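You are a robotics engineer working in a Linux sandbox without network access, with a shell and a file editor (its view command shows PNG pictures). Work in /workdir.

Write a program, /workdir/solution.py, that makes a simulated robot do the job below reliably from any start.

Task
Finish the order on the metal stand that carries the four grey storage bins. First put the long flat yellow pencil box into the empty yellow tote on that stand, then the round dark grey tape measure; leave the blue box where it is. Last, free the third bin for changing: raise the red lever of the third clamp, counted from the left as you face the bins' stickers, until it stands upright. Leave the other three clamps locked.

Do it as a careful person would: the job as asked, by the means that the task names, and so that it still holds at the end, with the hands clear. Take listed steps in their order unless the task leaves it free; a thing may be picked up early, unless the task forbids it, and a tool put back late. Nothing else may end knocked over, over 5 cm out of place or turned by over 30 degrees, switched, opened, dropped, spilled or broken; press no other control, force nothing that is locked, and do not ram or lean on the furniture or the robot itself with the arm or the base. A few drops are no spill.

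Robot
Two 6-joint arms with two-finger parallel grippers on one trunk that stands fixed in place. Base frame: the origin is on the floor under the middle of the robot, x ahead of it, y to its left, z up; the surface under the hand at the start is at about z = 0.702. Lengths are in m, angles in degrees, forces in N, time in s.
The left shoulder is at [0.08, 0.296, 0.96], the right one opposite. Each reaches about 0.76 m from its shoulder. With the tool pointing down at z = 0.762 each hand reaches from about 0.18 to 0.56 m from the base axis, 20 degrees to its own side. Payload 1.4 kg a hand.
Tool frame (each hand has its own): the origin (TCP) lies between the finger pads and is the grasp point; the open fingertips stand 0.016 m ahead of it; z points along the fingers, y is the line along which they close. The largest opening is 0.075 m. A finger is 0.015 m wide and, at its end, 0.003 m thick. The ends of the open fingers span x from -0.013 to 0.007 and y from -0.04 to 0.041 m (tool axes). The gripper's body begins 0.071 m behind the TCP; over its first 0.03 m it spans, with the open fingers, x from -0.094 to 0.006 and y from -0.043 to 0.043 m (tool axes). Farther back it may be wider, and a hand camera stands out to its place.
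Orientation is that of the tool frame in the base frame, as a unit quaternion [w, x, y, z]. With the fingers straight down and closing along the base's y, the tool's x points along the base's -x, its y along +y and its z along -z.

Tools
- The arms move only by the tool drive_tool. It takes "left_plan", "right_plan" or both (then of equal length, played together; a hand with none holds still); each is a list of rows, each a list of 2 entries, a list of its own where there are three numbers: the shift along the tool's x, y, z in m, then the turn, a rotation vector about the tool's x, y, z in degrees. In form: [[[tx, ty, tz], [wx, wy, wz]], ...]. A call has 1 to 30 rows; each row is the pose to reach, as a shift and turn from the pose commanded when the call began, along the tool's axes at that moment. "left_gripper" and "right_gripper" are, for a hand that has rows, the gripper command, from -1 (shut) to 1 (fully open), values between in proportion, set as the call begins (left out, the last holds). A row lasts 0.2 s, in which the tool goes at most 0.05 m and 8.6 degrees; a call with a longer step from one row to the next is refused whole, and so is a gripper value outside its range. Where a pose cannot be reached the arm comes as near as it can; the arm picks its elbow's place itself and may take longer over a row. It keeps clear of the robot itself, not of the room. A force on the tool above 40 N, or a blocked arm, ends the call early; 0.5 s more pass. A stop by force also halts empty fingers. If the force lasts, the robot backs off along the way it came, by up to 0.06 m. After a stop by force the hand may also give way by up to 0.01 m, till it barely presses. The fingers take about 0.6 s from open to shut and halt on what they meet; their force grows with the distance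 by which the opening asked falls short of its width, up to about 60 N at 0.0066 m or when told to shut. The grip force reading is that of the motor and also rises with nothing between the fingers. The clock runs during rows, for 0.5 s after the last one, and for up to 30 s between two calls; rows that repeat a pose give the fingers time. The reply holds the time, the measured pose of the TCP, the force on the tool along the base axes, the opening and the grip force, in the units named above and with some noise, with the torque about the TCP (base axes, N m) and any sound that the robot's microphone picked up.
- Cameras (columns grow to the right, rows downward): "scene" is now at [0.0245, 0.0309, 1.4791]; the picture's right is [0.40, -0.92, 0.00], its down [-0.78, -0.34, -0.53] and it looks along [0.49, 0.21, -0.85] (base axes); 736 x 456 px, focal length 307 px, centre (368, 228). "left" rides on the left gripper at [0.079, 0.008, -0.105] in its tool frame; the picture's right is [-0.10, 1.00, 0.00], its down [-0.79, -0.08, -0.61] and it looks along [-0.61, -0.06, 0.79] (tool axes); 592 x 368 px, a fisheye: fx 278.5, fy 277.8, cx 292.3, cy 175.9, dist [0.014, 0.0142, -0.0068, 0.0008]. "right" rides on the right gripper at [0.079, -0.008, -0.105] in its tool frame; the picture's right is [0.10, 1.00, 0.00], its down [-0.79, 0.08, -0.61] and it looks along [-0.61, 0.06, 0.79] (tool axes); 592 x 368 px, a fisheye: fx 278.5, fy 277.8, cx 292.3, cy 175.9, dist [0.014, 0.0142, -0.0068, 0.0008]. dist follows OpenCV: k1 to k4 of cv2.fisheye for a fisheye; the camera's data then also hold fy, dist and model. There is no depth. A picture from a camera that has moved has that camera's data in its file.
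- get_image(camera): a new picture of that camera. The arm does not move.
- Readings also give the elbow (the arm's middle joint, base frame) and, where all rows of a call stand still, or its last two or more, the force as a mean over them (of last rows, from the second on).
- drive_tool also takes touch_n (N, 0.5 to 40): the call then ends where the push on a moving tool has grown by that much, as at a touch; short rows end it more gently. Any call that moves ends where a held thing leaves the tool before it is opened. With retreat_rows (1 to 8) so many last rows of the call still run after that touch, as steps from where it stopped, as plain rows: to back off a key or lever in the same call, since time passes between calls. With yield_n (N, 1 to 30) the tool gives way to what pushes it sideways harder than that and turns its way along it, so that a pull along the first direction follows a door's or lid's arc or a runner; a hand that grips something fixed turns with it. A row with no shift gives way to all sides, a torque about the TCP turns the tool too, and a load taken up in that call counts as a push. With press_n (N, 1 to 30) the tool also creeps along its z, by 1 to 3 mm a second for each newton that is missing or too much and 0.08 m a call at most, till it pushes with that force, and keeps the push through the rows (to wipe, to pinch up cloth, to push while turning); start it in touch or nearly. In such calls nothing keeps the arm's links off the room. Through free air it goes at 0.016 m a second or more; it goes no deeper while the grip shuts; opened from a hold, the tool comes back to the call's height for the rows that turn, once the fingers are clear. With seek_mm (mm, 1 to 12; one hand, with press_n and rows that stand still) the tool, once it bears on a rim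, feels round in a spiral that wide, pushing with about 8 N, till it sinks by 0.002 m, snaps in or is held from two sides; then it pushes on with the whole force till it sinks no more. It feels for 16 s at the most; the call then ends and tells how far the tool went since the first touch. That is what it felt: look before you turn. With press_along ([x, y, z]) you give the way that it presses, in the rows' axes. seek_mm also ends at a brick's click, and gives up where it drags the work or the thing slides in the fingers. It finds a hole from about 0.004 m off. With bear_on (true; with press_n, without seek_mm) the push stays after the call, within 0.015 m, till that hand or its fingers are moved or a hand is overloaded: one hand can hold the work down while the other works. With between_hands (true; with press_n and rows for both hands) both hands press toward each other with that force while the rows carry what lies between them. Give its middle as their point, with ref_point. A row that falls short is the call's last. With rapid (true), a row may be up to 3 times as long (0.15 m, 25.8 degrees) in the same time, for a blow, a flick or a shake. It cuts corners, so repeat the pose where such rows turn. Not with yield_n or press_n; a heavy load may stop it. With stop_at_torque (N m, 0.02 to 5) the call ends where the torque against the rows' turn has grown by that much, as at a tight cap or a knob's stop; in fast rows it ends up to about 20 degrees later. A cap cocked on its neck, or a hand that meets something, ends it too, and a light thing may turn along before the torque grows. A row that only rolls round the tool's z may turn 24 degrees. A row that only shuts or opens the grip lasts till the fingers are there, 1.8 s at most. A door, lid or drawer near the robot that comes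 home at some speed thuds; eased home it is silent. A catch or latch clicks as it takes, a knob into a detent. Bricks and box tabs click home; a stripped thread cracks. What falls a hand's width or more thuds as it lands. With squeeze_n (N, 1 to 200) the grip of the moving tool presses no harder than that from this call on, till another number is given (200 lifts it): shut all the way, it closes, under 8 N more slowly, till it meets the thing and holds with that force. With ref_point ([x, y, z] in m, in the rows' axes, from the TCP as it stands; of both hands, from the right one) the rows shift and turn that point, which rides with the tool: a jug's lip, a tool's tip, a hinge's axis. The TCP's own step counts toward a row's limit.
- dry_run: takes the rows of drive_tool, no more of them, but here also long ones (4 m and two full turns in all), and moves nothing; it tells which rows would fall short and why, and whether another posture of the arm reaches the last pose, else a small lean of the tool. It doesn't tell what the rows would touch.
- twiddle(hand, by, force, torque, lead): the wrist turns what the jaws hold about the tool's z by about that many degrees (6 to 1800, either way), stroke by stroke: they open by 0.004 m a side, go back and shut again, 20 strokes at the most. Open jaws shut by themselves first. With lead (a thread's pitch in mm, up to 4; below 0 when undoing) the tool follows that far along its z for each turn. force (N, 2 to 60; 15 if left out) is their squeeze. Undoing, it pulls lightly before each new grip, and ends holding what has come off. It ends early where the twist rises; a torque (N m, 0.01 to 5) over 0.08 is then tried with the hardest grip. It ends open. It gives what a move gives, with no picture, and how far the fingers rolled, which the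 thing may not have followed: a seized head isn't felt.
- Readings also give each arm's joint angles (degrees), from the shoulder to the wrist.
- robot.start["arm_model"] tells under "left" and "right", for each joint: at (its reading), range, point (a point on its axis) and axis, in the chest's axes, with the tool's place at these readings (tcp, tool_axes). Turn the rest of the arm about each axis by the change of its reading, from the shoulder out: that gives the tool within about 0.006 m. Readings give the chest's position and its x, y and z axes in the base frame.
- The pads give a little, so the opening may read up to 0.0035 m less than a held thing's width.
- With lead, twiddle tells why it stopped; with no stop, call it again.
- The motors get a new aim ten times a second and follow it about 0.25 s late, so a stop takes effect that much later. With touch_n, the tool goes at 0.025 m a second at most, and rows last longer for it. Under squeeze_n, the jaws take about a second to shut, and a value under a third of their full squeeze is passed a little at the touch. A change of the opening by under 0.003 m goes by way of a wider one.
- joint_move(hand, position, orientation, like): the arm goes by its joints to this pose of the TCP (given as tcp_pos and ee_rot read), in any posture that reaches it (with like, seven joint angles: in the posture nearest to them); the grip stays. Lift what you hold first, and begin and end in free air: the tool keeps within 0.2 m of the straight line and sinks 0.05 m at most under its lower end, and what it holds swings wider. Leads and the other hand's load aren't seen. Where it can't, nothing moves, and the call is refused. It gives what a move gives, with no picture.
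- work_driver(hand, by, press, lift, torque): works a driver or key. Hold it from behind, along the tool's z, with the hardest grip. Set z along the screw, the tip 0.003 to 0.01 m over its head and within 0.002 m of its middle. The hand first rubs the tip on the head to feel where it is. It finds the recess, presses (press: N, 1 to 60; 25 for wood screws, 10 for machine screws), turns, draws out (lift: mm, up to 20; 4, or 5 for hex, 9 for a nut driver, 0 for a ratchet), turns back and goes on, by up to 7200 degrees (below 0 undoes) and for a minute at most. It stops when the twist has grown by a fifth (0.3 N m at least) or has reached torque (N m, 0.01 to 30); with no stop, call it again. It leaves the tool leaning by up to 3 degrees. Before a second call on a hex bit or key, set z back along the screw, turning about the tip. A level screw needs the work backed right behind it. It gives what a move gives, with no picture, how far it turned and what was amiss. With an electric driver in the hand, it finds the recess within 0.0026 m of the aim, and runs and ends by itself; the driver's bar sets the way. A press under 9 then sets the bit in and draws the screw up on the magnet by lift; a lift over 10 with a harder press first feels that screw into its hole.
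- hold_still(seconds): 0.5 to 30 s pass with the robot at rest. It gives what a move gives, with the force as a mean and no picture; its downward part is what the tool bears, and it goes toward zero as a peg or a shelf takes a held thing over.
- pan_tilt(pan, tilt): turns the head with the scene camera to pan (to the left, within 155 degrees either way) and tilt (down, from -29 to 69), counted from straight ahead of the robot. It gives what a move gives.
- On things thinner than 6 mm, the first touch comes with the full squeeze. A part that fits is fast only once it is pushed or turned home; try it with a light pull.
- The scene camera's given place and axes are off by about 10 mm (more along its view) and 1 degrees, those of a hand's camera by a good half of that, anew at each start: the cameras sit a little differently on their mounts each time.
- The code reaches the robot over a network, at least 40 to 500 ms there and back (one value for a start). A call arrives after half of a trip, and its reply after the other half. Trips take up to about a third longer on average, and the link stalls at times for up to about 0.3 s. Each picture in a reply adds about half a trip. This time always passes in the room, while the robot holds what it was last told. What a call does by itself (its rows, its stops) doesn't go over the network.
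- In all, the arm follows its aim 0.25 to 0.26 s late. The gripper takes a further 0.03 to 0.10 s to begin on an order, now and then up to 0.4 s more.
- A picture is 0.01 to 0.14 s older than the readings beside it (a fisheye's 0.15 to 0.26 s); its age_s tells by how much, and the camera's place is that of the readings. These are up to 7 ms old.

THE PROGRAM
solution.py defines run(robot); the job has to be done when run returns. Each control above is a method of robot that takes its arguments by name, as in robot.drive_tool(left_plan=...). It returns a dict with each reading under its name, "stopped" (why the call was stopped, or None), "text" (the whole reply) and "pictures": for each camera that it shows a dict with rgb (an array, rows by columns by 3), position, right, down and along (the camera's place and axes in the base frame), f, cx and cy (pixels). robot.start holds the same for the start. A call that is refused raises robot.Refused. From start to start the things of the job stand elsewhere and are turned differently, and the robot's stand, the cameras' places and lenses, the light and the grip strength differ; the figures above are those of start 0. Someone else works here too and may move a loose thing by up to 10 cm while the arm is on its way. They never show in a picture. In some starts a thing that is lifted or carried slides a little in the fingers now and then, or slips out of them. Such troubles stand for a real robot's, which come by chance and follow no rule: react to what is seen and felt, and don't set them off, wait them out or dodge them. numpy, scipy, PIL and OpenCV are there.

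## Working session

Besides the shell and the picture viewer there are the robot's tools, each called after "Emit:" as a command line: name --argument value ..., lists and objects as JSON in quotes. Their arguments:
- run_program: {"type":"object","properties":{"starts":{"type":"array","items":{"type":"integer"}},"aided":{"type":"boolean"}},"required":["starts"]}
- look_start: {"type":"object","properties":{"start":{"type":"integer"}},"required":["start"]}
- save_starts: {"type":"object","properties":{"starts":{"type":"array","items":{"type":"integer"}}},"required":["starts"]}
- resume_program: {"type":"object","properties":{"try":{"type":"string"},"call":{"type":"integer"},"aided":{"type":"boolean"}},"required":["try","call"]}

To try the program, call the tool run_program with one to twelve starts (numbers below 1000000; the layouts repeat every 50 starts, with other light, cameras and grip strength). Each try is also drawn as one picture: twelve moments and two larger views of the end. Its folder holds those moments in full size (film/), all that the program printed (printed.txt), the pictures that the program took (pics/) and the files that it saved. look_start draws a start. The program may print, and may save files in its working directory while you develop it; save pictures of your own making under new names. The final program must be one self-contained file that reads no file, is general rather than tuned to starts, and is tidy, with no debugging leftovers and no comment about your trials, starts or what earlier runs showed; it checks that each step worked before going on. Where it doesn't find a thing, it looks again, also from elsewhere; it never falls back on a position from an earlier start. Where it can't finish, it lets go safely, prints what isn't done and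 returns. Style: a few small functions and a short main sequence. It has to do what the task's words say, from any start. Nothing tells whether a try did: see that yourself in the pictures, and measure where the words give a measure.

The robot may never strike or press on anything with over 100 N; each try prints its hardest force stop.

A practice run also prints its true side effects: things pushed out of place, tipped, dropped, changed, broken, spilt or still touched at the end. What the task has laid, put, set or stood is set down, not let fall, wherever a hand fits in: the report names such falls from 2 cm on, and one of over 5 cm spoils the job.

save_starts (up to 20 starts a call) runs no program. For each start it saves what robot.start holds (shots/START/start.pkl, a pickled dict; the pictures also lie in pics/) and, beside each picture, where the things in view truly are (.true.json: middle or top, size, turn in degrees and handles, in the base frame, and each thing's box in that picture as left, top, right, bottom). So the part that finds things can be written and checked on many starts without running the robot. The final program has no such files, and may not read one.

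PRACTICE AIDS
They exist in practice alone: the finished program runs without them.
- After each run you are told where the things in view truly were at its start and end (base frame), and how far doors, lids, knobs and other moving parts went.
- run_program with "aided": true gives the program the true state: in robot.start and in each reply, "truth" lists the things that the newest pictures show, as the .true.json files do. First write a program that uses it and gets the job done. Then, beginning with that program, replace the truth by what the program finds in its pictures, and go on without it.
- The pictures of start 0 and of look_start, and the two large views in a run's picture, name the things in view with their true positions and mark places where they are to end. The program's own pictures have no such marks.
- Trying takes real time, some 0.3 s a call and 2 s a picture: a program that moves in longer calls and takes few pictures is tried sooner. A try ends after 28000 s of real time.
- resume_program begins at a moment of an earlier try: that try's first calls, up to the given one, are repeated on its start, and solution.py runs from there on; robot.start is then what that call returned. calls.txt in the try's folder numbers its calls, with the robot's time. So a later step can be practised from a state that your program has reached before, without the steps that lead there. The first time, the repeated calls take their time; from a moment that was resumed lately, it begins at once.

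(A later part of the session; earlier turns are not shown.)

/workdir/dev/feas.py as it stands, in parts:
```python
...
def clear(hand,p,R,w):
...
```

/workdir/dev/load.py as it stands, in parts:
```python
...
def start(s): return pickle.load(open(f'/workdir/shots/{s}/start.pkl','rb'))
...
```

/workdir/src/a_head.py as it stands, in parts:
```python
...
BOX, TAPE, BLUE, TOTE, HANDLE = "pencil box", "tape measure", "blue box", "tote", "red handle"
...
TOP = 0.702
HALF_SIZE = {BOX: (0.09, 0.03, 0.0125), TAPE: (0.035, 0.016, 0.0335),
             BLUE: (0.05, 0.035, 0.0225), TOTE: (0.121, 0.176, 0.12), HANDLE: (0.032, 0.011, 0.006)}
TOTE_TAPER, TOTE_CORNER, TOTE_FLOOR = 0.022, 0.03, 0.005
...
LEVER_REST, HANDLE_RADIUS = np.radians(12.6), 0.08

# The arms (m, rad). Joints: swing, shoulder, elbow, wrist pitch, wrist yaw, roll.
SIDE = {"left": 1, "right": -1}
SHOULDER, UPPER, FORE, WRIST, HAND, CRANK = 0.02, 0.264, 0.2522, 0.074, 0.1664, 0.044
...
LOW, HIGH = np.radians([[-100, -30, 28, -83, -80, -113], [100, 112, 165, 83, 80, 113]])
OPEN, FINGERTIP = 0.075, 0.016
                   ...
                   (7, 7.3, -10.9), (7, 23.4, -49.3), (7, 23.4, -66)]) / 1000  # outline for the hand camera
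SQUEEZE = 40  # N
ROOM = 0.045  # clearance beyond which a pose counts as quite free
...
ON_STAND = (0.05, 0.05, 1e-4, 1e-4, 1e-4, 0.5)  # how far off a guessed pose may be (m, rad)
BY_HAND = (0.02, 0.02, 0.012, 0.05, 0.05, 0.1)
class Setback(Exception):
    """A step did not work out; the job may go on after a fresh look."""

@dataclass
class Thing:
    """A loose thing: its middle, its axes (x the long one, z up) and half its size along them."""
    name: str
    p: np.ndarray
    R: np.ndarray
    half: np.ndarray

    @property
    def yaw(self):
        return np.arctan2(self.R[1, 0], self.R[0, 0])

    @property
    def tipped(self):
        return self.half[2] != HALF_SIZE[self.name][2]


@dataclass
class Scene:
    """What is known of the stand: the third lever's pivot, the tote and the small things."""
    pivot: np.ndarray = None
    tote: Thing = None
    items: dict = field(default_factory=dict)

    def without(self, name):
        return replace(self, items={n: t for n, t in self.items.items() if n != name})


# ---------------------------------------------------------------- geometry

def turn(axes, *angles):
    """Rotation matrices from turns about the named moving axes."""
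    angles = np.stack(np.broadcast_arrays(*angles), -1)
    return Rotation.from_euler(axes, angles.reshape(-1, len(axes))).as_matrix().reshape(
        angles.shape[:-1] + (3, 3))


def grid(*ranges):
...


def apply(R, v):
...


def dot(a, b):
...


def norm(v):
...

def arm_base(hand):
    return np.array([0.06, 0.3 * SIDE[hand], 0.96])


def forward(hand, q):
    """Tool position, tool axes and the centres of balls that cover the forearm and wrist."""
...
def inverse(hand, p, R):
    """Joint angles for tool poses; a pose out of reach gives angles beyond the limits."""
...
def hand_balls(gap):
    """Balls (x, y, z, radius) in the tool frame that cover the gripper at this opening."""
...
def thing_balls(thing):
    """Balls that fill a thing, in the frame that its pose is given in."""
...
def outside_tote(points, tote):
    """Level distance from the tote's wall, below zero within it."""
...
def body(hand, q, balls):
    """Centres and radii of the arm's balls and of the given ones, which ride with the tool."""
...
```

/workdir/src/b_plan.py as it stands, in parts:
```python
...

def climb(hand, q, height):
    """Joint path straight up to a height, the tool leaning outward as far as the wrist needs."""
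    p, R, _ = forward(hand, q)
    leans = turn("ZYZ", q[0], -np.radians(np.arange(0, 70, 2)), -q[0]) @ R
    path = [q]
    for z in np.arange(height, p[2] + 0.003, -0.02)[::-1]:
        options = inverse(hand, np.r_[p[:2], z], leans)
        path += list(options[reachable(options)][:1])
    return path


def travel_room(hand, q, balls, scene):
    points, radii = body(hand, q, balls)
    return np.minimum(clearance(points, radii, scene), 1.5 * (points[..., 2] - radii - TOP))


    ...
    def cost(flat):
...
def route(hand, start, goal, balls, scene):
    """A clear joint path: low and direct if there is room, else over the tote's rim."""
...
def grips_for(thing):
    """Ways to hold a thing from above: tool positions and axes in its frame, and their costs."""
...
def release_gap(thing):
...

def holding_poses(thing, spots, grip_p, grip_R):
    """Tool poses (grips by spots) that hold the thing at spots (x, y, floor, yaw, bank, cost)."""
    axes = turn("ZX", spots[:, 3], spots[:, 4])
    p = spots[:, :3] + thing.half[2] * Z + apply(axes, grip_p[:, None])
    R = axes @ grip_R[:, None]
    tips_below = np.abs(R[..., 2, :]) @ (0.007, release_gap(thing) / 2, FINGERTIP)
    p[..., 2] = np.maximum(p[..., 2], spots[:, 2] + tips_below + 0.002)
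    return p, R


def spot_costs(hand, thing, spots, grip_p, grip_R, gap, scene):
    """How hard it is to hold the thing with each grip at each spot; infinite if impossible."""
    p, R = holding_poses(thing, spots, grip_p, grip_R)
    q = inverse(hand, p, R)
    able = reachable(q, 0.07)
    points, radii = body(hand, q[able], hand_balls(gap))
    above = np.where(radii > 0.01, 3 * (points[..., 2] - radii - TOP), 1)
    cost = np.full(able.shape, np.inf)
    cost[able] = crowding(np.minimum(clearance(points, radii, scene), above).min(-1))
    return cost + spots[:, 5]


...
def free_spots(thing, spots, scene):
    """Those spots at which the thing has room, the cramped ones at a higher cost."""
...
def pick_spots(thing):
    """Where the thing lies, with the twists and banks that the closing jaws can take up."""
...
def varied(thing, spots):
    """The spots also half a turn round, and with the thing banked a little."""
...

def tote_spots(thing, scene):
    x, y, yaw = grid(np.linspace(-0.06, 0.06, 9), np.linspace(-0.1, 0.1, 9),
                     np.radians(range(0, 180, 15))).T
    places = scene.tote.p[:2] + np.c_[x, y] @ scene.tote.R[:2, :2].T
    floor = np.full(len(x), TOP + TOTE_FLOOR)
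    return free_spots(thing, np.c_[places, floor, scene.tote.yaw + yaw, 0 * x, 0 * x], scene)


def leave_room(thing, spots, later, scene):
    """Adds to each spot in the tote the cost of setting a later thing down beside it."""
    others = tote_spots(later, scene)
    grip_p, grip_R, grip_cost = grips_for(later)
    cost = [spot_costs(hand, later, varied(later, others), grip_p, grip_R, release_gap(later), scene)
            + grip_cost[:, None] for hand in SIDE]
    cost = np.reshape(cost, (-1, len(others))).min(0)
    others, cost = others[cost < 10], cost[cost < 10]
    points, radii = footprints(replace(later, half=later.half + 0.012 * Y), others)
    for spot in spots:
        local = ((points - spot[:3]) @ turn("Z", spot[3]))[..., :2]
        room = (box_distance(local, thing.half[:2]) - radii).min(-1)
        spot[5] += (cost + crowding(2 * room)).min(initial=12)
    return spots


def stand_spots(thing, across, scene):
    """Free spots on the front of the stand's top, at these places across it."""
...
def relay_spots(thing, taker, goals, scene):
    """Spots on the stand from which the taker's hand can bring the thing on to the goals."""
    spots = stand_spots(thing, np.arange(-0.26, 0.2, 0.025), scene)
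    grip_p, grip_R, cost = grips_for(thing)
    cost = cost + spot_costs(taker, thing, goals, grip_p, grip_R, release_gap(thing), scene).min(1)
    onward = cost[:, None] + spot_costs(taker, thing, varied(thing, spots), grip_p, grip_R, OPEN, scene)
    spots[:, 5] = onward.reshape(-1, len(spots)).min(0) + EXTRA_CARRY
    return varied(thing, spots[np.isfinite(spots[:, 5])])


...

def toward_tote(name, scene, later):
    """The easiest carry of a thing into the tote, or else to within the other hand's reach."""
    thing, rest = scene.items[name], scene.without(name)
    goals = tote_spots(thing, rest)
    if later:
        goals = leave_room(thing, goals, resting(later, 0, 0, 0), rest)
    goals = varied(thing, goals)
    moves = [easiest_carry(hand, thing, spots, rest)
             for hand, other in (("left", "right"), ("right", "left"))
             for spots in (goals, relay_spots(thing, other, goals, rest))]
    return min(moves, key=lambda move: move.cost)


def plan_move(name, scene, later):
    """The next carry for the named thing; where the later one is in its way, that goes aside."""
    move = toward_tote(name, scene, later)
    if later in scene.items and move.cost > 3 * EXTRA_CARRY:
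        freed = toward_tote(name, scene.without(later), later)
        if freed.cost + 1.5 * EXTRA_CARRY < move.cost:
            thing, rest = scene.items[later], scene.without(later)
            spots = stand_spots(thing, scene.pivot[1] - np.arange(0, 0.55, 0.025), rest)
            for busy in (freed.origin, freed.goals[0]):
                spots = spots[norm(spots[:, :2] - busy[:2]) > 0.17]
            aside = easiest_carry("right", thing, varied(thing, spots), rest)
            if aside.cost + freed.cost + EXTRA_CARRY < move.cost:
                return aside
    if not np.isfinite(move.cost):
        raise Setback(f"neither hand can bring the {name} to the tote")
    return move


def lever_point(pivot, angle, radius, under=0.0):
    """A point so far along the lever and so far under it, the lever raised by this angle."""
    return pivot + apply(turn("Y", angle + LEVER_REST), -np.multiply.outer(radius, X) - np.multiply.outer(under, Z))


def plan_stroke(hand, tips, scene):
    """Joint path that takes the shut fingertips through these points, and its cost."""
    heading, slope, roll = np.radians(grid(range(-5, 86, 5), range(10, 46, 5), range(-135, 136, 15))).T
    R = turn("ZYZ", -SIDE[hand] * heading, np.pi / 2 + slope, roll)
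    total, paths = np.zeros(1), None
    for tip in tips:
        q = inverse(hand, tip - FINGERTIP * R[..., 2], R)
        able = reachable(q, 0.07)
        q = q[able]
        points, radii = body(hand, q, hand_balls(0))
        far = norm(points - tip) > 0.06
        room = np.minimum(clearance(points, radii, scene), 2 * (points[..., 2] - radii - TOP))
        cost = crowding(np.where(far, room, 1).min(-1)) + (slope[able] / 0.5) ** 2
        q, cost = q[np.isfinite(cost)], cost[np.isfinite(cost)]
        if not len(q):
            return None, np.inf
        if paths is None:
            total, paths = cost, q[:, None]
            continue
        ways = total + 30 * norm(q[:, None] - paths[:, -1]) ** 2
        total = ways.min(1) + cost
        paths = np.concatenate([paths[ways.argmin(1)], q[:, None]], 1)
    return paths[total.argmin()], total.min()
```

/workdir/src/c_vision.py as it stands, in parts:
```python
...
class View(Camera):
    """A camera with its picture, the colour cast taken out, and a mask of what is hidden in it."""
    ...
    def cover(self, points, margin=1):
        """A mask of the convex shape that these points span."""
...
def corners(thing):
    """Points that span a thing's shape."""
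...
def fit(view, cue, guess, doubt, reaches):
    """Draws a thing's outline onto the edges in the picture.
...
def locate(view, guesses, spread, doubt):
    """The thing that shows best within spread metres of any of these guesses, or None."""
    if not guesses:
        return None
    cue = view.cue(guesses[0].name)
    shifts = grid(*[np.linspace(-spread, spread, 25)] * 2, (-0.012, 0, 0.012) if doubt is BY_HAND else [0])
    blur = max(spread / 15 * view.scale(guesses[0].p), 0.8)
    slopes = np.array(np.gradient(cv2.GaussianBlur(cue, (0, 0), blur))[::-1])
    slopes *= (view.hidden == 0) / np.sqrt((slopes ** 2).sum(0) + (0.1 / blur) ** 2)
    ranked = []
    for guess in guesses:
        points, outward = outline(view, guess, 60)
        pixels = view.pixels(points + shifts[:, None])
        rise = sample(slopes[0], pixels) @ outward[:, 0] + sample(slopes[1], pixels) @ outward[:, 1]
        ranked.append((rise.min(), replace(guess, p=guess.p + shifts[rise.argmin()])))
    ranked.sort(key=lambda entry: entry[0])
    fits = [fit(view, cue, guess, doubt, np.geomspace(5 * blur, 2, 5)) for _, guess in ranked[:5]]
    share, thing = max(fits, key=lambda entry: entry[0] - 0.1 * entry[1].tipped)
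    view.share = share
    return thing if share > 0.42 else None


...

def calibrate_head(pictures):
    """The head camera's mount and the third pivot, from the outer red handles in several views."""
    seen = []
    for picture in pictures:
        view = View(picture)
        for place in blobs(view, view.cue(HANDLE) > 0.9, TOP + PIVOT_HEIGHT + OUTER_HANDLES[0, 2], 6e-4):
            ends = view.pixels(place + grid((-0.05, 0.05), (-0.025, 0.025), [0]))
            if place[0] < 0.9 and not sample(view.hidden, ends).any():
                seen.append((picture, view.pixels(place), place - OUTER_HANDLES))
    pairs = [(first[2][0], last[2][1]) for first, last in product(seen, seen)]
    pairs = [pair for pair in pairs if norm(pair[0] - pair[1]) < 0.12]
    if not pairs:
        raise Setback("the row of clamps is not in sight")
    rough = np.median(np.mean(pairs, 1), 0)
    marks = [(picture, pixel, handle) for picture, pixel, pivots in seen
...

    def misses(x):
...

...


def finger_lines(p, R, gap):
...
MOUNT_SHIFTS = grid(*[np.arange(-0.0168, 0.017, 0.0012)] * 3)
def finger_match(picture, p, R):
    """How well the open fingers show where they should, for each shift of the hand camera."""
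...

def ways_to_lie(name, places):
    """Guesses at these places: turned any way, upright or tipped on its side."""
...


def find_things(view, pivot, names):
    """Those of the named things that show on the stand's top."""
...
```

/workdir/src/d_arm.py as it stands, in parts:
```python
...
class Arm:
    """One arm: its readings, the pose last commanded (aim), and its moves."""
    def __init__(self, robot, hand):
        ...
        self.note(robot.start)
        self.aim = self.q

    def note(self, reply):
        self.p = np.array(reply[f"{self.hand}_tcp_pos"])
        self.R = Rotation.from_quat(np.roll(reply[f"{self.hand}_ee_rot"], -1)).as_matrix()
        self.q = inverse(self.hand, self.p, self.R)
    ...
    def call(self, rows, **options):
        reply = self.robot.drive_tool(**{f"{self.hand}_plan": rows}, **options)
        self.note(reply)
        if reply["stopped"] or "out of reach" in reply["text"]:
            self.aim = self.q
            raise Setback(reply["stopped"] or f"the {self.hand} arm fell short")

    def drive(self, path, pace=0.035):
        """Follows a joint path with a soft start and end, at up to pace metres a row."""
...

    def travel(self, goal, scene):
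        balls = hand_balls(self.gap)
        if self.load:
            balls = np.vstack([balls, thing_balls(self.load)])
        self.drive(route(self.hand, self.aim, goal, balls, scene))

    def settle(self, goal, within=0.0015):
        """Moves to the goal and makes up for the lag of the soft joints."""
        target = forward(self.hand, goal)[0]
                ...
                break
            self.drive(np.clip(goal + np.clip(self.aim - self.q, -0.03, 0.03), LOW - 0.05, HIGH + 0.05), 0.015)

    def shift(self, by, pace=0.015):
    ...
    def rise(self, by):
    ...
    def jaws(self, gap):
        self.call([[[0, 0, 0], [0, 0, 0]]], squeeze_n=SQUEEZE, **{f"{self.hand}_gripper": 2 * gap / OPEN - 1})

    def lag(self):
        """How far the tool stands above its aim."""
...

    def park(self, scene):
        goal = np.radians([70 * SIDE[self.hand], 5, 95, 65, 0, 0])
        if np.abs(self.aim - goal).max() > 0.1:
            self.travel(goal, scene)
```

View /workdir/dev/z.png

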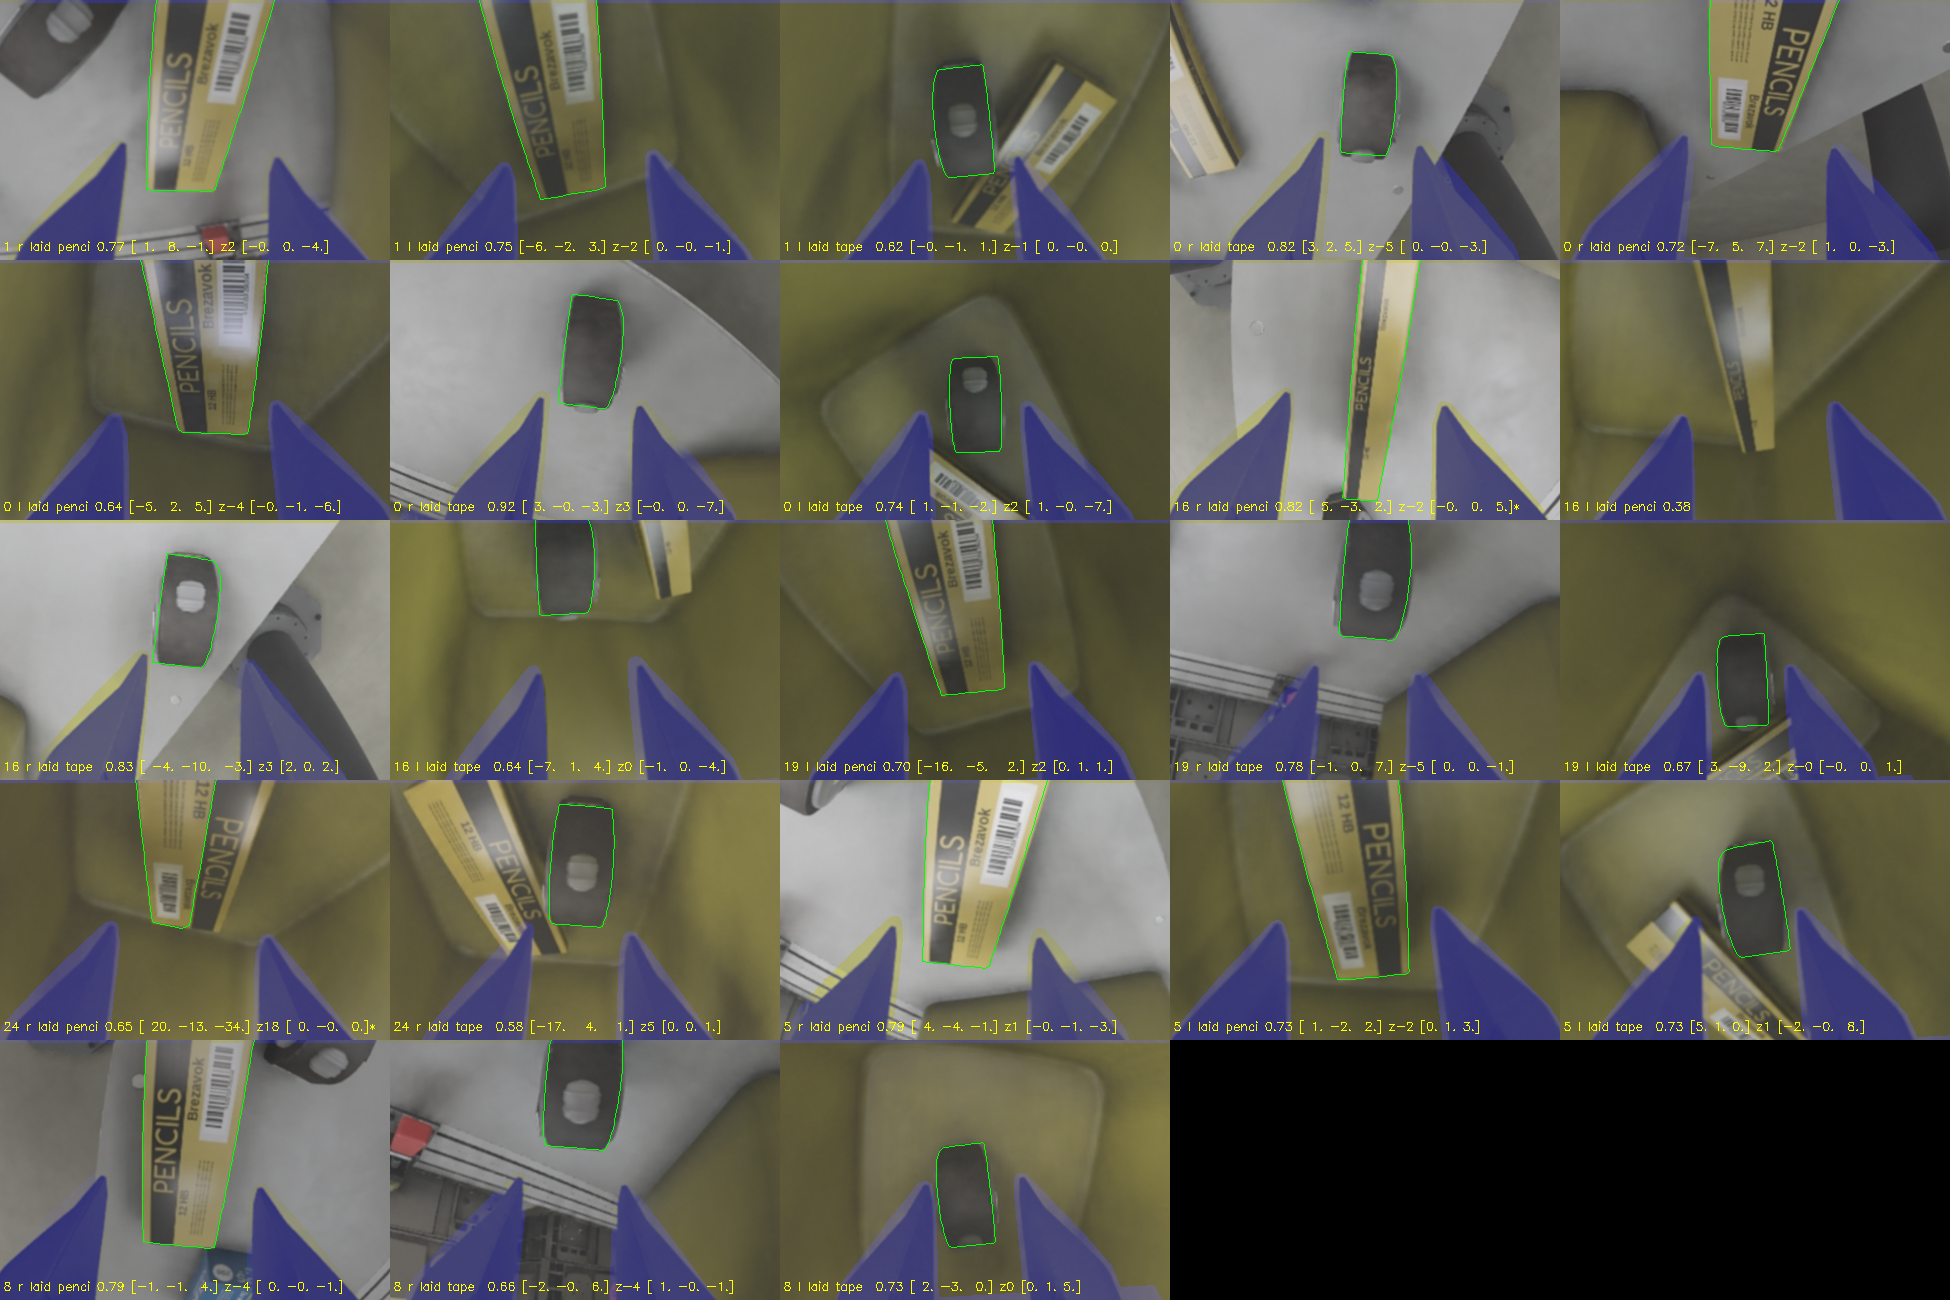

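```bash
cd /workdir && python3 - <<'E'
s=open('src/a_head.py').read()
s=s.replace("""if n != name})
""","""if n != name})

    def in_tote(self, place):
        return outside_tote(place[:3], self.tote) < 0
""")
s=s.replace("""def arm_base(hand):""",'''def lever_point(pivot, angle, radius, under=0.0):
    """A point so far along the lever and so far under it, the lever raised by this angle."""
    local = -np.multiply.outer(radius, X) - np.multiply.outer(under, Z)
    return pivot + apply(turn("Y", angle + LEVER_REST), local)


def handle_at(pivot, angle=0.0):
    return Thing(HANDLE, lever_point(pivot, angle, HANDLE_RADIUS), turn("Y", angle + LEVER_REST),
                 np.array(HALF_SIZE[HANDLE]))


def arm_base(hand):''')
open('src/a_head.py','w').write(s)

s=open('src/b_plan.py').read()
a=s.index("def climb"); b=s.index("def travel_room")
s=s[:a]+'''def reach(hand, p, R):
    """Joint angles for a tool pose, the tool leaning outward as far as the arm needs."""
    swing = inverse(hand, p, R)[0]
    options = inverse(hand, p, turn("ZYZ", swing, -np.radians(np.arange(0, 70, 0.5)), -swing) @ R)
    excess = np.maximum(np.maximum(options - HIGH, LOW - options), 0)[:, :5].sum(1)
    return np.clip(options[excess.argmin()], LOW - OVERRUN, HIGH + OVERRUN)


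def climb(hand, q, height):
    """Joint path straight up to a height."""
    p, R, _ = forward(hand, q)
    return [q] + [reach(hand, np.r_[p[:2], z], R) for z in np.arange(height, p[2] + 0.003, -0.02)[::-1]]


def lookout(hand, place):
    """A posture high over the stand from which the hand's camera sees this place."""
    way = place - arm_base(hand)
    q = np.radians(grid([0], range(-20, 60, 4), range(40, 120, 4), range(30, 79, 4), [0], [0]))
    q[:, 0] = np.arctan2(way[1], way[0])
    p, R, _ = forward(hand, q)
    sight = place - p - apply(R, HAND_CAMERA)
    off_centre = dot(sight, R[..., 0]) / norm(sight) + 0.4
    return q[(np.abs(off_centre) + 5 * np.abs(p[:, 2] - CRUISE) + 0.3 * norm(sight)).argmin()]


'''+s[b:]
a=s.index("def holding_poses"); b=s.index("def spot_costs")
s=s[:a]+'''def tips_below(R, gap):
    """How far the lower fingertip hangs under the grasp point."""
    return np.abs(R[..., 2, :]) @ (0.007, gap / 2, FINGERTIP)


def holding_poses(thing, spots, grip_p, grip_R):
    """Tool poses (grips by spots) that hold the thing at spots (x, y, floor, yaw, bank, cost)."""
    axes = turn("ZX", spots[:, 3], spots[:, 4])
    p = spots[:, :3] + thing.half[2] * Z + apply(axes, grip_p[:, None])
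    R = axes @ grip_R[:, None]
    too_low = np.maximum(spots[:, 2] + tips_below(R, release_gap(thing)) + 0.001 - p[..., 2], 0)
    return p + too_low[..., None] * axes[..., 2], R


'''+s[b:]
a=s.index("@dataclass\nclass Move"); b=s.index("def toward_tote")
s=s[:a]+'''@dataclass
class Move:
    """One carry: the hand, its grip, and the spots where it picks the thing up and sets it down."""
    thing: Thing
    hand: str
    grip_p: np.ndarray
    grip_R: np.ndarray
    origin: np.ndarray
    goal: np.ndarray
    cost: float

    def pose(self, spot):
        p, R = holding_poses(self.thing, spot[None], self.grip_p, self.grip_R)
        return p[0, 0], R[0, 0]


def easiest_carry(hand, thing, goals, scene):
    grip_p, grip_R, grip_cost = grips_for(thing)
    origins = pick_spots(thing)
    pick = spot_costs(hand, thing, origins, grip_p, grip_R, OPEN, scene)
    place = spot_costs(hand, thing, goals, grip_p, grip_R, release_gap(thing), scene)
    total = grip_cost + pick.min(1) + place.min(1, initial=np.inf)
    g = total.argmin()
    goal = goals[place[g].argmin()] if len(goals) else None
    return Move(thing, hand, grip_p[[g]], grip_R[[g]], origins[pick[g].argmin()], goal, total[g])


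def resting_spot(move, scene):
    """A spot on the stand at which to give up a carry."""
    spots = varied(move.thing, stand_spots(move.thing, np.arange(-0.4, 0.6, 0.025), scene))
    spots = np.vstack([np.r_[move.origin[:5], 10], spots])
    return spots[spot_costs(move.hand, move.thing, spots, move.grip_p, move.grip_R, OPEN, scene).argmin()]


'''+s[b:]
s=s.replace("freed.goals[0]","freed.goal")
a=s.index("def lever_point"); b=s.index("def plan_stroke"); s=s[:a]+s[b:]
s=s.replace("""    floor = np.full(len(x), TOP + TOTE_FLOOR)
    return free_spots(thing, np.c_[places, floor, scene.tote.yaw + yaw, 0 * x, 0 * x], scene)
""","""    spots = [np.c_[places, 0 * x + TOP + TOTE_FLOOR, scene.tote.yaw + yaw, 0 * x, 0 * x]]
    box = scene.items.get(BOX)
    if box and scene.in_tote(box.p) and not box.tipped:
        spots += [np.r_[box.p + box.R @ (along, 0, box.half[2] + 0.002), box.yaw + twist, 0, 2 + abs(twist)]
                  for along, twist in grid(np.linspace(-0.05, 0.05, 5), np.radians(range(-90, 90, 15)))]
    return free_spots(thing, np.vstack(spots), scene)
""").replace("def tote_spots(thing, scene):\n",'def tote_spots(thing, scene):\n    """Free spots on the tote\'s floor, and at a higher cost on the pencil box if that lies there."""\n')
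s=s.replace("np.reshape(cost, (-1, len(others))).min(0)","least_by_spot(np.vstack(cost))").replace("onward.reshape(-1, len(spots)).min(0)","least_by_spot(onward)")
s=s.replace("""def tote_spots""",'''def least_by_spot(cost):
    """The least cost at each spot, out of the costs of all grips at the varied spots."""
    return np.min(np.split(cost.min(0), 6), 0)


def tote_spots''')
open('src/b_plan.py','w').write(s)

s=open('src/a_head.py').read()
s=s.replace("SQUEEZE = 40","OVERRUN = 0.06  # how far a correction may go past these limits\nHAND_CAMERA = np.array([0.079, 0, -0.105])\nCRUISE = TOP + 0.33  # a height of the tool that clears the tote\nSQUEEZE = 40")
open('src/a_head.py','w').write(s)

s=open('src/c_vision.py').read()
s=s.replace("""    fits = [fit(view, cue, guess, doubt, np.geomspace(5 * blur, 2, 5)) for _, guess in ranked[:5]]
""","""    fits = [fit(view, cue, guess, doubt, np.geomspace(5 * blur, 2, 5)) for tipped in (False, True)
            for guess in [guess for _, guess in ranked if guess.tipped == tipped][:4]]
""")
a=s.index("def ways_to_lie"); b=s.index("def find_things")
s=s[:a]+'''def ways_to_lie(name, places, yaw=0.0):
    """Guesses at these places: upright or tipped on its side, and turned any way from this yaw."""
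    long, wide, high = HALF_SIZE[name]
    ways = [((long, wide, high), twist) for twist in range(-90, 90, 9)]
    if name in (BOX, TAPE):
        ways += [((long, high, wide), twist * (2 if name == TAPE else 1)) for twist in range(-90, 90, 9)]
    return [Thing(name, np.r_[place[:2], TOP + half[2]], turn("Z", yaw + np.radians(twist)), np.array(half))
            for place, (half, twist) in product(places, ways)]


'''+s[b:]
open('src/c_vision.py','w').write(s)

s=open('src/d_arm.py').read()
s=s.replace("LOW - 0.05, HIGH + 0.05","LOW - OVERRUN, HIGH + OVERRUN")
s=s.replace("""        self.aim = self.q

    def note""","""        self.aim = self.q
        self.rest = np.radians([70 * SIDE[hand], 5, 85, 65, 0, 0])
        self.mount_score = finger_match(robot.start["pictures"][hand], self.p, self.R)

    def note""")
s=s[:s.index("    def park")]+'''    def park(self, scene):
        if np.abs(self.aim - self.rest).max() > 0.1:
            self.travel(self.rest, scene)

    def view(self):
        """A picture of the hand's camera, the gripper masked; open fingers show how the camera sits."""
        picture = self.robot.get_image(camera=self.hand)["pictures"][self.hand]
        if self.gap > OPEN - 0.002:
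            self.mount_score += finger_match(picture, self.p, self.R)
        view = View(picture, np.r_[MOUNT_SHIFTS[self.mount_score.argmax()], 0, 0, 0])
        palm = self.p + grid((-0.09, 0.007), (-0.062, 0.062), (-0.09, -0.06)) @ self.R.T
        for part in (palm, *finger_lines(self.p, self.R, self.gap)):
            view.hidden |= view.cover(part, 4)
        return view

    def look_at(self, place, scene):
        self.travel(lookout(self.hand, np.r_[place[:2], TOP]), scene)
        view = self.view()
        self.park(scene)
        return view
'''
s=s.replace("""    def travel(self, goal, scene):
        balls = hand_balls(self.gap)
        if self.load:
            balls = np.vstack([balls, thing_balls(self.load)])
        self.drive(route(self.hand, self.aim, goal, balls, scene))
""","""    def balls(self):
        return np.vstack([hand_balls(self.gap)] + ([thing_balls(self.load)] if self.load else []))

    def travel(self, goal, scene):
        self.drive(route(self.hand, self.aim, goal, self.balls(), scene))
""")
open('src/d_arm.py','w').write(s)
E
cat > src/e_job.py <<'E'


# ---------------------------------------------------------------- the job

class Job:
    """The robot, its arms, and what has been seen so far."""

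    def __init__(self, robot):
        self.robot = robot
        self.arms = {hand: Arm(robot, hand) for hand in ("right", "left")}
        self.scene = Scene()
        self.head_mount = np.zeros(6)
        self.close_ups = {}  # things that a hand camera saw lying otherwise than the head did

    def head_picture(self, pan=5, tilt=52):
        self.robot.pan_tilt(pan=pan, tilt=tilt)
        return self.robot.get_image(camera="scene")["pictures"]["scene"]

    def park(self):
        for arm in self.arms.values():
            arm.park(self.scene)


def get_bearings(job):
    """Swings the arms out of sight, looks round and finds the row of clamps."""
    for arm in job.arms.values():
        arm.drive(climb(arm.hand, arm.aim, CRUISE) + [arm.rest])
    turns = ((100, 50), (55, 62), (10, 33), (5, 52), (-45, 62), (-95, 52))
    job.head_mount, job.scene.pivot = calibrate_head([job.head_picture(*way) for way in turns])
    return True


def views(job):
    """Ever more views of the stand: by the head first, then by each hand past the tote."""
    for pan in (5, -30):
        yield View(job.head_picture(pan), job.head_mount)
    if not job.scene.tote:
        raise Setback("the tote is not in sight")
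    for arm in job.arms.values():
        yield arm.look_at(job.scene.tote.p + 0.05 * X + 0.2 * SIDE[arm.hand] * Y, job.scene)


def look_in_tote(job, name):
    tote = job.scene.tote
    view = job.arms["left"].look_at(tote.p, job.scene)
    places = tote.p + grid((-0.035, 0.035), (-0.08, 0, 0.08), [0]) @ tote.R.T
    thing = locate(view, ways_to_lie(name, places), 0.05, BY_HAND)
    if not thing or not job.scene.in_tote(thing.p):
        raise Setback(f"the {name} is nowhere to be seen")
    return thing


def survey(job, needed=None):
    """Finds the tote and the things that are not yet in it afresh."""
    job.park()
    scene = job.scene
    packed = {name: thing for name, thing in scene.items.items() if scene.in_tote(thing.p)}
    names, found, before = [name for name in (TOTE, BLUE, BOX, TAPE) if name not in packed], {}, scene.tote
    for view in views(job):
        found = find_things(view, scene.pivot, names) | found
        scene.tote = found.get(TOTE, before)
        if len(found) == len(names):
            break
    scene.items = {name: replace(thing, p=thing.p + scene.tote.p - before.p) for name, thing in packed.items()}
    for name in found.keys() - {TOTE}:
        thing, close = found[name], job.close_ups.pop(name, None)
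        if close and norm(close.p - thing.p) < 0.05:
            thing = replace(close, p=np.r_[thing.p[:2], TOP + close.half[2]], R=turn("Z", close.yaw))
        scene.items[name] = thing
    if needed and needed not in scene.items:
        scene.items[needed] = look_in_tote(job, needed)


def check_tote(job, arm):
    """Makes sure that the tote still stands where it was seen."""
    view = View(job.head_picture(), job.head_mount)
    for centre, radius in zip(*body(arm.hand, arm.q, arm.balls())):
        view.hidden |= view.cover(centre + (radius + 0.01) * grid(*[(-1, 1)] * 3))
    tote = locate(view, ways_to_lie(TOTE, [job.scene.tote.p], job.scene.tote.yaw), 0.11, ON_STAND)
    if tote and norm(corners(tote) - corners(job.scene.tote)).max() > 0.025:
        job.scene.tote = tote
        raise Setback("the tote has moved")


def pick(job, arm, move):
    """Goes down over the thing, sighting it twice on the way, then grips and lifts it."""
    thing, (p, R) = move.thing, move.pose(move.origin)
    to_top = (thing.p[2] + thing.half[2] + tips_below(R, OPEN) - p[2]) * Z

    def posture(seen, lift):
        return reach(arm.hand, seen.p + seen.R @ thing.R.T @ (p - thing.p) + lift,
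                     turn("Z", seen.yaw - thing.yaw) @ R)

    arm.jaws(OPEN)
    arm.travel(posture(thing, to_top + 0.04 * Z), job.scene)
    seen = locate(arm.view(), ways_to_lie(thing.name, [thing.p], thing.yaw), 0.045, BY_HAND)
    if seen and (seen.tipped != thing.tipped or np.cos(seen.yaw - thing.yaw) < 0.95):
        job.close_ups[thing.name], seen = seen, None
    if seen:
        arm.settle(posture(seen, to_top + 0.014 * Z), 0.003)
        seen = locate(arm.view(), [seen], 0.015, BY_HAND)
    if not seen:
        raise Setback(f"the {thing.name} does not lie as it was seen")
    arm.settle(posture(seen, to_top + 0.005 * Z))
    if arm.settle(posture(seen, 0), 0.004)[2] > 0.01:
        raise Setback(f"the fingers did not get round the {thing.name}")
    arm.jaws(0)
    if abs(arm.gap - 2 * thing.half[1]) > 0.01:
        raise Setback(f"no good grip on the {thing.name}")
    arm.load = replace(thing, p=-move.grip_p[0] @ move.grip_R[0], R=move.grip_R[0].T)
    arm.rise(0.06)


def set_down(arm, move, spot, scene):
    """Lowers the load until it bears and lets go; gives the thing as it then lies."""
    thing, (p, R) = move.thing, move.pose(spot)
    arm.travel(reach(arm.hand, p + 0.06 * Z, R), scene)
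    arm.settle(reach(arm.hand, p + 0.025 * Z, R), 0.003)
    arm.touch_down()
    arm.load = None
    arm.jaws(release_gap(thing))
    arm.rise(0.07)
    laid = replace(thing, p=spot[:3] + thing.half[2] * Z, R=turn("Z", spot[3]))
    return locate(arm.view(), [laid], 0.04, BY_HAND) or laid


def carry(job, move):
    """One pick and set-down. After a setback the hand ends empty and lifted clear."""
    arm, name = job.arms[move.hand], move.thing.name
    try:
        pick(job, arm, move)
        del job.scene.items[name]
        check_tote(job, arm)
        if job.scene.in_tote(move.goal):
            p, R = move.pose(move.goal)
            arm.travel(reach(arm.hand, np.r_[p[:2], CRUISE], R), job.scene)
            check_tote(job, arm)
        job.scene.items[name] = set_down(arm, move, move.goal, job.scene)
    except (Setback, job.robot.Refused):
        if arm.load:
            job.scene.items[name] = set_down(arm, move, resting_spot(move, job.scene), job.scene)
        else:
            arm.jaws(max(arm.gap, release_gap(move.thing)))
            arm.rise(0.06)
        raise


def pack(job, name, later=None):
    """Brings the named thing one carry nearer to the tote; true once it lies in there."""
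    survey(job, name)
    if job.scene.in_tote(job.scene.items[name].p):
        return True
    carry(job, plan_move(name, job.scene, later))
    return False


def raise_lever(job):
    """Lifts the third clamp's handle on the shut fingertips; true if it then stands upright."""
    survey(job)
    scene = job.scene
    angle, radius, under = np.transpose(LEVER_STROKE)
    tips = lever_point(scene.pivot, np.radians(angle), radius, under)
    strokes = {hand: plan_stroke(hand, tips, scene) for hand in job.arms}
    arm = job.arms[min(strokes, key=lambda hand: strokes[hand][1])]
    path = strokes[arm.hand][0]
    if path is None:
        raise Setback("no hand gets at the third lever")
    arm.jaws(0)
    arm.travel(climb(arm.hand, path[0], TOP + 0.12)[-1], scene)
    arm.settle(path[0])
    arm.view()
    arm.drive(path[1:], 0.01)
    arm.shift(np.array([-0.05, 0.02 * SIDE[arm.hand], 0.01]))
    seen = locate(arm.view(), [handle_at(scene.pivot, a) for a in np.radians(range(0, 101, 25))], 0.03, BY_HAND)
    return bool(seen) and seen.R[2, 0] < -0.85


def attempt(job, step, *arguments, tries):
    """Repeats a step until it tells that it is done."""
    for _ in range(tries):
        try:
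            if step(job, *arguments):
                return True
        except (Setback, job.robot.Refused) as trouble:
            print(f"Setback: {trouble}")
    return False


def run(robot):
    job = Job(robot)
    to_do = [f"put the {BOX} into the tote", f"put the {TAPE} into the tote", "raise the third lever"]
    if attempt(job, get_bearings, tries=2) and attempt(job, pack, BOX, TAPE, tries=10):
        del to_do[0]
        if attempt(job, pack, TAPE, tries=10):
            del to_do[0]
            if attempt(job, raise_lever, tries=3):
                del to_do[0]
    if job.scene.tote:
        job.park()
    print("Not done: " + "; ".join(to_do) if to_do else "The job is done.")
E
python3 - <<'E'
s=open('/workdir/src/a_head.py').read()
s=s.replace("""
# The arms (m""","""LEVER_STROKE = [(0, 0.135, 0.03), (0, 0.085, 0.022), (10, 0.085, 0.009), (20, 0.088, 0.009),
                (30, 0.09, 0.009), (40, 0.088, 0.009), (50, 0.085, 0.009), (62, 0.08, 0.009),
                (75, 0.08, 0.009), (88, 0.08, 0.009)]  # fingertips: degrees up, m along and under it

# The arms (m""")
open('/workdir/src/a_head.py','w').write(s)
s=open('/workdir/src/d_arm.py').read()
s=s.replace("""HIGH + OVERRUN), 0.015)
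""","""HIGH + OVERRUN), 0.015)
        return self.p - target
""").replace('makes up for the lag of the soft joints."""','makes up for the lag of the soft joints; gives what is left of it."""')
s=s.replace("""        self.note(reply)
        if reply["stopped"] or""","""        self.note(reply)
        if self.load and (self.gap < self.load.half.min() or "left the tool" in reply["text"]):
            name, self.load, self.aim = self.load.name, None, self.q
            raise Setback(f"the {name} slipped out of the fingers")
        if reply["stopped"] or""")
s=s.replace("2 * gap / OPEN - 1","min(2 * gap / OPEN - 1, 1)")
s=s.replace("""    def park""",'''    def touch_down(self):
        """Goes down in small steps until the tool stays behind its aim, then eases the push."""
        free = self.lag()
        for _ in range(10):
            self.shift(-0.007 * Z)
            if self.lag() - free > 0.01:
                return self.shift(0.005 * Z)
        raise Setback("nothing bears the load")

    def park''')
open('/workdir/src/d_arm.py','w').write(s)
E
cat > dev/spy.py <<'E'


import pickle,time,traceback,builtins
OUT=[]; LOG=[]; ST={'T':{},'last':None,'tag':''}
def print(*a):
    OUT.append('%5.0f '%ST['last']['time_s']+' '.join(map(str,a)))
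    if str(a[0]).startswith(('Setback','Not done','The job')): builtins.print(*a)
np.set_printoptions(precision=3,suppress=True,linewidth=170)
TN={BOX:BOX,TAPE:TAPE,BLUE:'stationery box',TOTE:'spare tote'}
class Spy:
    def __init__(s,r): s.r=r; s.start=r.start; s.Refused=r.Refused; ST['last']=r.start; s.see(r.start)
    def see(s,rep):
        for t in rep.get('truth',[]): ST['T'][t['name']]=t
    def __getattr__(s,n):
        def f(**k):
            rep=getattr(s.r,n)(**k); s.see(rep)
            if 'left_tcp_pos' in rep: ST['last']=rep
            ex=[l for l in rep['text'].split('\n') if not l.startswith(('left_','right_','chest','head','time_s','taken')) and 'joints allow' not in l]
            if ex and n=='drive_tool': print('   !',ex)
            if n=='drive_tool':
                h=[a for a in k if a.endswith('plan')][0][:-5]; F=np.array(rep[h+'_ft_force'])
                if norm(F)>22: print('   force',F,[x.name for x in traceback.extract_stack()][-6:-2])
            if n=='get_image':
                tag='/'.join(x.name for x in traceback.extract_stack() if x.name in('get_bearings','survey','check_tote','pick','set_down','raise_lever','look_at','look_in_tote','calibrate','lever_is_up'))
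                LOG.append(dict(tag=tag+' '+ST['tag'],cam=k['camera'],pic=rep['pictures'][k['camera']],T=dict(ST['T']),last={a:b for a,b in ST['last'].items() if a not in('pictures','truth')}))
            return rep
        return f
_locate=locate
def locate(view,guesses,*a):
    t=_locate(view,guesses,*a)
    if guesses:
        n=guesses[0].name; tr=ST['T'].get(TN.get(n)); o=f'  #{len(LOG)-1} {LOG[-1]["cam"][0]} {n[:4]} {view.share:.2f}'; odd=t is None
        if t is not None and tr:
            d=(t.p-tr['centre'])*1000; dy=(np.degrees(t.yaw)-tr['yaw']+90)%180-90; odd=norm(d)>9 or abs(dy)>7
            o+=f' d{d.round()} {dy:.0f}'+'*'*int(t.tipped)+f' true {tr["centre"]} {tr["yaw"]} {tr["tilt"]}'
        elif t is not None: o+=f' at {t.p} {np.degrees(t.yaw):.0f} up {-t.R[2,0]:.2f}'+'*'*int(t.tipped)
        if odd or view.bend is not None: print(o+(' NONE' if t is None else ''))
    return t
_plan=plan_move
def plan_move(*a):
    t0=time.process_time(); m=_plan(*a); ST['tag']=m.thing.name
    print('MOVE',m.thing.name,m.hand,'cost %.1f'%m.cost,'shift',m.grip_p[0,0],'lean %.0f bank %.0f'%(np.degrees(np.arcsin(m.grip_R[0,0,2])),np.degrees(m.origin[4])),'from',m.origin[:2],'to',m.goal[:3],'TOTE' if a[1].in_tote(m.goal) else '','%.0fs'%(time.process_time()-t0)); return m
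_jaws=Arm.jaws
def jaws(s,g):
    _jaws(s,g)
    if g==0: print('  gap',s.gap,'z %.3f'%s.p[2],'lag',((s.p-forward(s.hand,s.aim)[0])*1000).round())
Arm.jaws=jaws
_run=run
def run(real):
    try: _run(Spy(real))
    finally: open('out.txt','w').write('\n'.join(OUT)+'\n'); pickle.dump(LOG,open('log.pkl','wb'))
E
cat > dev/extra.py <<'E'
_pack=pack
def pack(job,*a):
    if not job.scene.tote:
        survey(job)
        for arm in job.arms.values(): arm.look_at(job.scene.pivot-[.2,.08,0],job.scene)
    return _pack(job,*a)
E
cat src/[a-e]_*.py dev/spy.py dev/extra.py > solution.py; python3 -c "exec(open('solution.py').read())
for h in SIDE:
  for p in ([.5,-.15,.7],[.55,.2,.7]): q=lookout(h,np.array(p)); builtins.print(np.degrees(q),forward(h,q)[0])"
```

```text
[-45.644  20.     68.     74.      0.      0.   ] [0.329 0.024 1.034]
[-11.535   0.     92.     74.      0.      0.   ] [0.337 0.244 1.031]
[18.825  4.    88.    78.     0.     0.   ] [ 0.329 -0.208  1.03 ]
[45.579 24.    64.    70.     0.     0.   ] [ 0.354 -0.     1.03 ]
```

Emit:
run_program --starts '[8,16]' --aided true

```text
start 8: the program ran to its end; ended at 288 s after 164 calls; force stops 0; side effects: none; picture: runs/009_start8/film.png
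truly, at the start (base frame, m): pencil box middle [0.545, -0.143, 0.714], turned 90.0 degrees; spare tote middle [0.483, 0.241, 0.822], turned -51.0 degrees; tape measure middle [0.439, -0.058, 0.735], turned -95.0 degrees; third clamp lever middle [0.64, -0.072, 0.743], turned to -0.0 degrees (shut 0.0, open 100.0); stationery box middle [0.47, -0.313, 0.724], turned -90.0 degrees; second clamp plunger middle [0.747, 0.404, 0.73], slid to 0.0004 (shut -0.001, open 0.024); second clamp tip middle [0.791, 0.404, 0.73], slid to 0.002 (shut 0.0, open 0.005); fourth clamp lever middle [0.64, -0.556, 0.743], turned to -0.0 degrees (shut 0.0, open 100.0); third clamp plunger middle [0.747, -0.072, 0.73], slid to 0.0004 (shut -0.001, open 0.024)
truly, at the end (base frame, m): pencil box middle [0.48, 0.271, 0.718], turned -160.0 degrees; spare tote middle [0.483, 0.241, 0.822], turned -51.0 degrees; tape measure middle [0.468, 0.173, 0.739], turned 66.0 degrees; third clamp lever middle [0.723, -0.072, 0.788], turned to 99.1 degrees (shut 0.0, open 100.0)
truly, parts that move: third clamp lever turns from 0 (shut) to 100 (open) degrees: -0 at the start, -0 to 99.1 on the way, 99.1 at the end; second clamp plunger slides from -1 (shut) to 24 (open) mm: 0.4 at the start, 0.4 to 0.4 on the way, 0.4 at the end; second clamp tip slides from 0 (shut) to 5 (open) mm: 2 at the start, 2 to 2 on the way, 2 at the end; fourth clamp lever turns from 0 (shut) to 100 (open) degrees: -0 at the start, -0 to -0 on the way, -0 at the end; third clamp plunger slides from -1 (shut) to 24 (open) mm: 0.4 at the start, 0.4 to 21.7 on the way, 21.7 at the end; third clamp tip slides from 0 (shut) to 5 (open) mm: 2 at the start, -0 to 2 on the way, -0 at the end
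The job is done.

start 16: the program ran to its end; ended at 315 s after 178 calls; force stops 0; side effects: none; picture: runs/009_start16/film.png
truly, at the start (base frame, m): pencil box middle [0.631, -0.158, 0.714], turned -80.0 degrees; spare tote middle [0.627, 0.17, 0.822], turned -175.0 degrees; tape measure middle [0.499, -0.264, 0.735], turned 125.0 degrees; third clamp lever middle [0.69, -0.022, 0.743], turned to -0.0 degrees (shut 0.0, open 100.0); stationery box middle [0.52, -0.395, 0.724], turned -90.0 degrees; fourth clamp lever middle [0.69, -0.506, 0.743], turned to -0.0 degrees (shut 0.0, open 100.0); second clamp lever middle [0.69, 0.454, 0.743], turned to -0.0 degrees (shut 0.0, open 100.0)
truly, at the end (base frame, m): pencil box middle [0.632, 0.204, 0.718], turned -53.0 degrees; spare tote middle [0.627, 0.17, 0.822], turned -175.0 degrees; tape measure middle [0.619, 0.092, 0.739], turned -72.0 degrees; third clamp lever middle [0.773, -0.022, 0.788], turned to 99.1 degrees (shut 0.0, open 100.0)
truly, parts that move: third clamp lever turns from 0 (shut) to 100 (open) degrees: -0 at the start, -0 to 99.1 on the way, 99.1 at the end; fourth clamp lever turns from 0 (shut) to 100 (open) degrees: -0 at the start, -0 to -0 on the way, -0 at the end; second clamp lever turns from 0 (shut) to 100 (open) degrees: -0 at the start, -0 to -0 on the way, -0 at the end; third clamp tip slides from 0 (shut) to 5 (open) mm: 2 at the start, -0 to 2 on the way, -0 at the end; fourth clamp plunger slides from -1 (shut) to 24 (open) mm: 0.4 at the start, 0.4 to 0.4 on the way, 0.4 at the end; fourth clamp tip slides from 0 (shut) to 5 (open) mm: 2 at the start, 2 to 2 on the way, 2 at the end; third clamp plunger slides from -1 (shut) to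 24 (open) mm: 0.4 at the start, 0.4 to 21.7 on the way, 21.7 at the end
The job is done.
```

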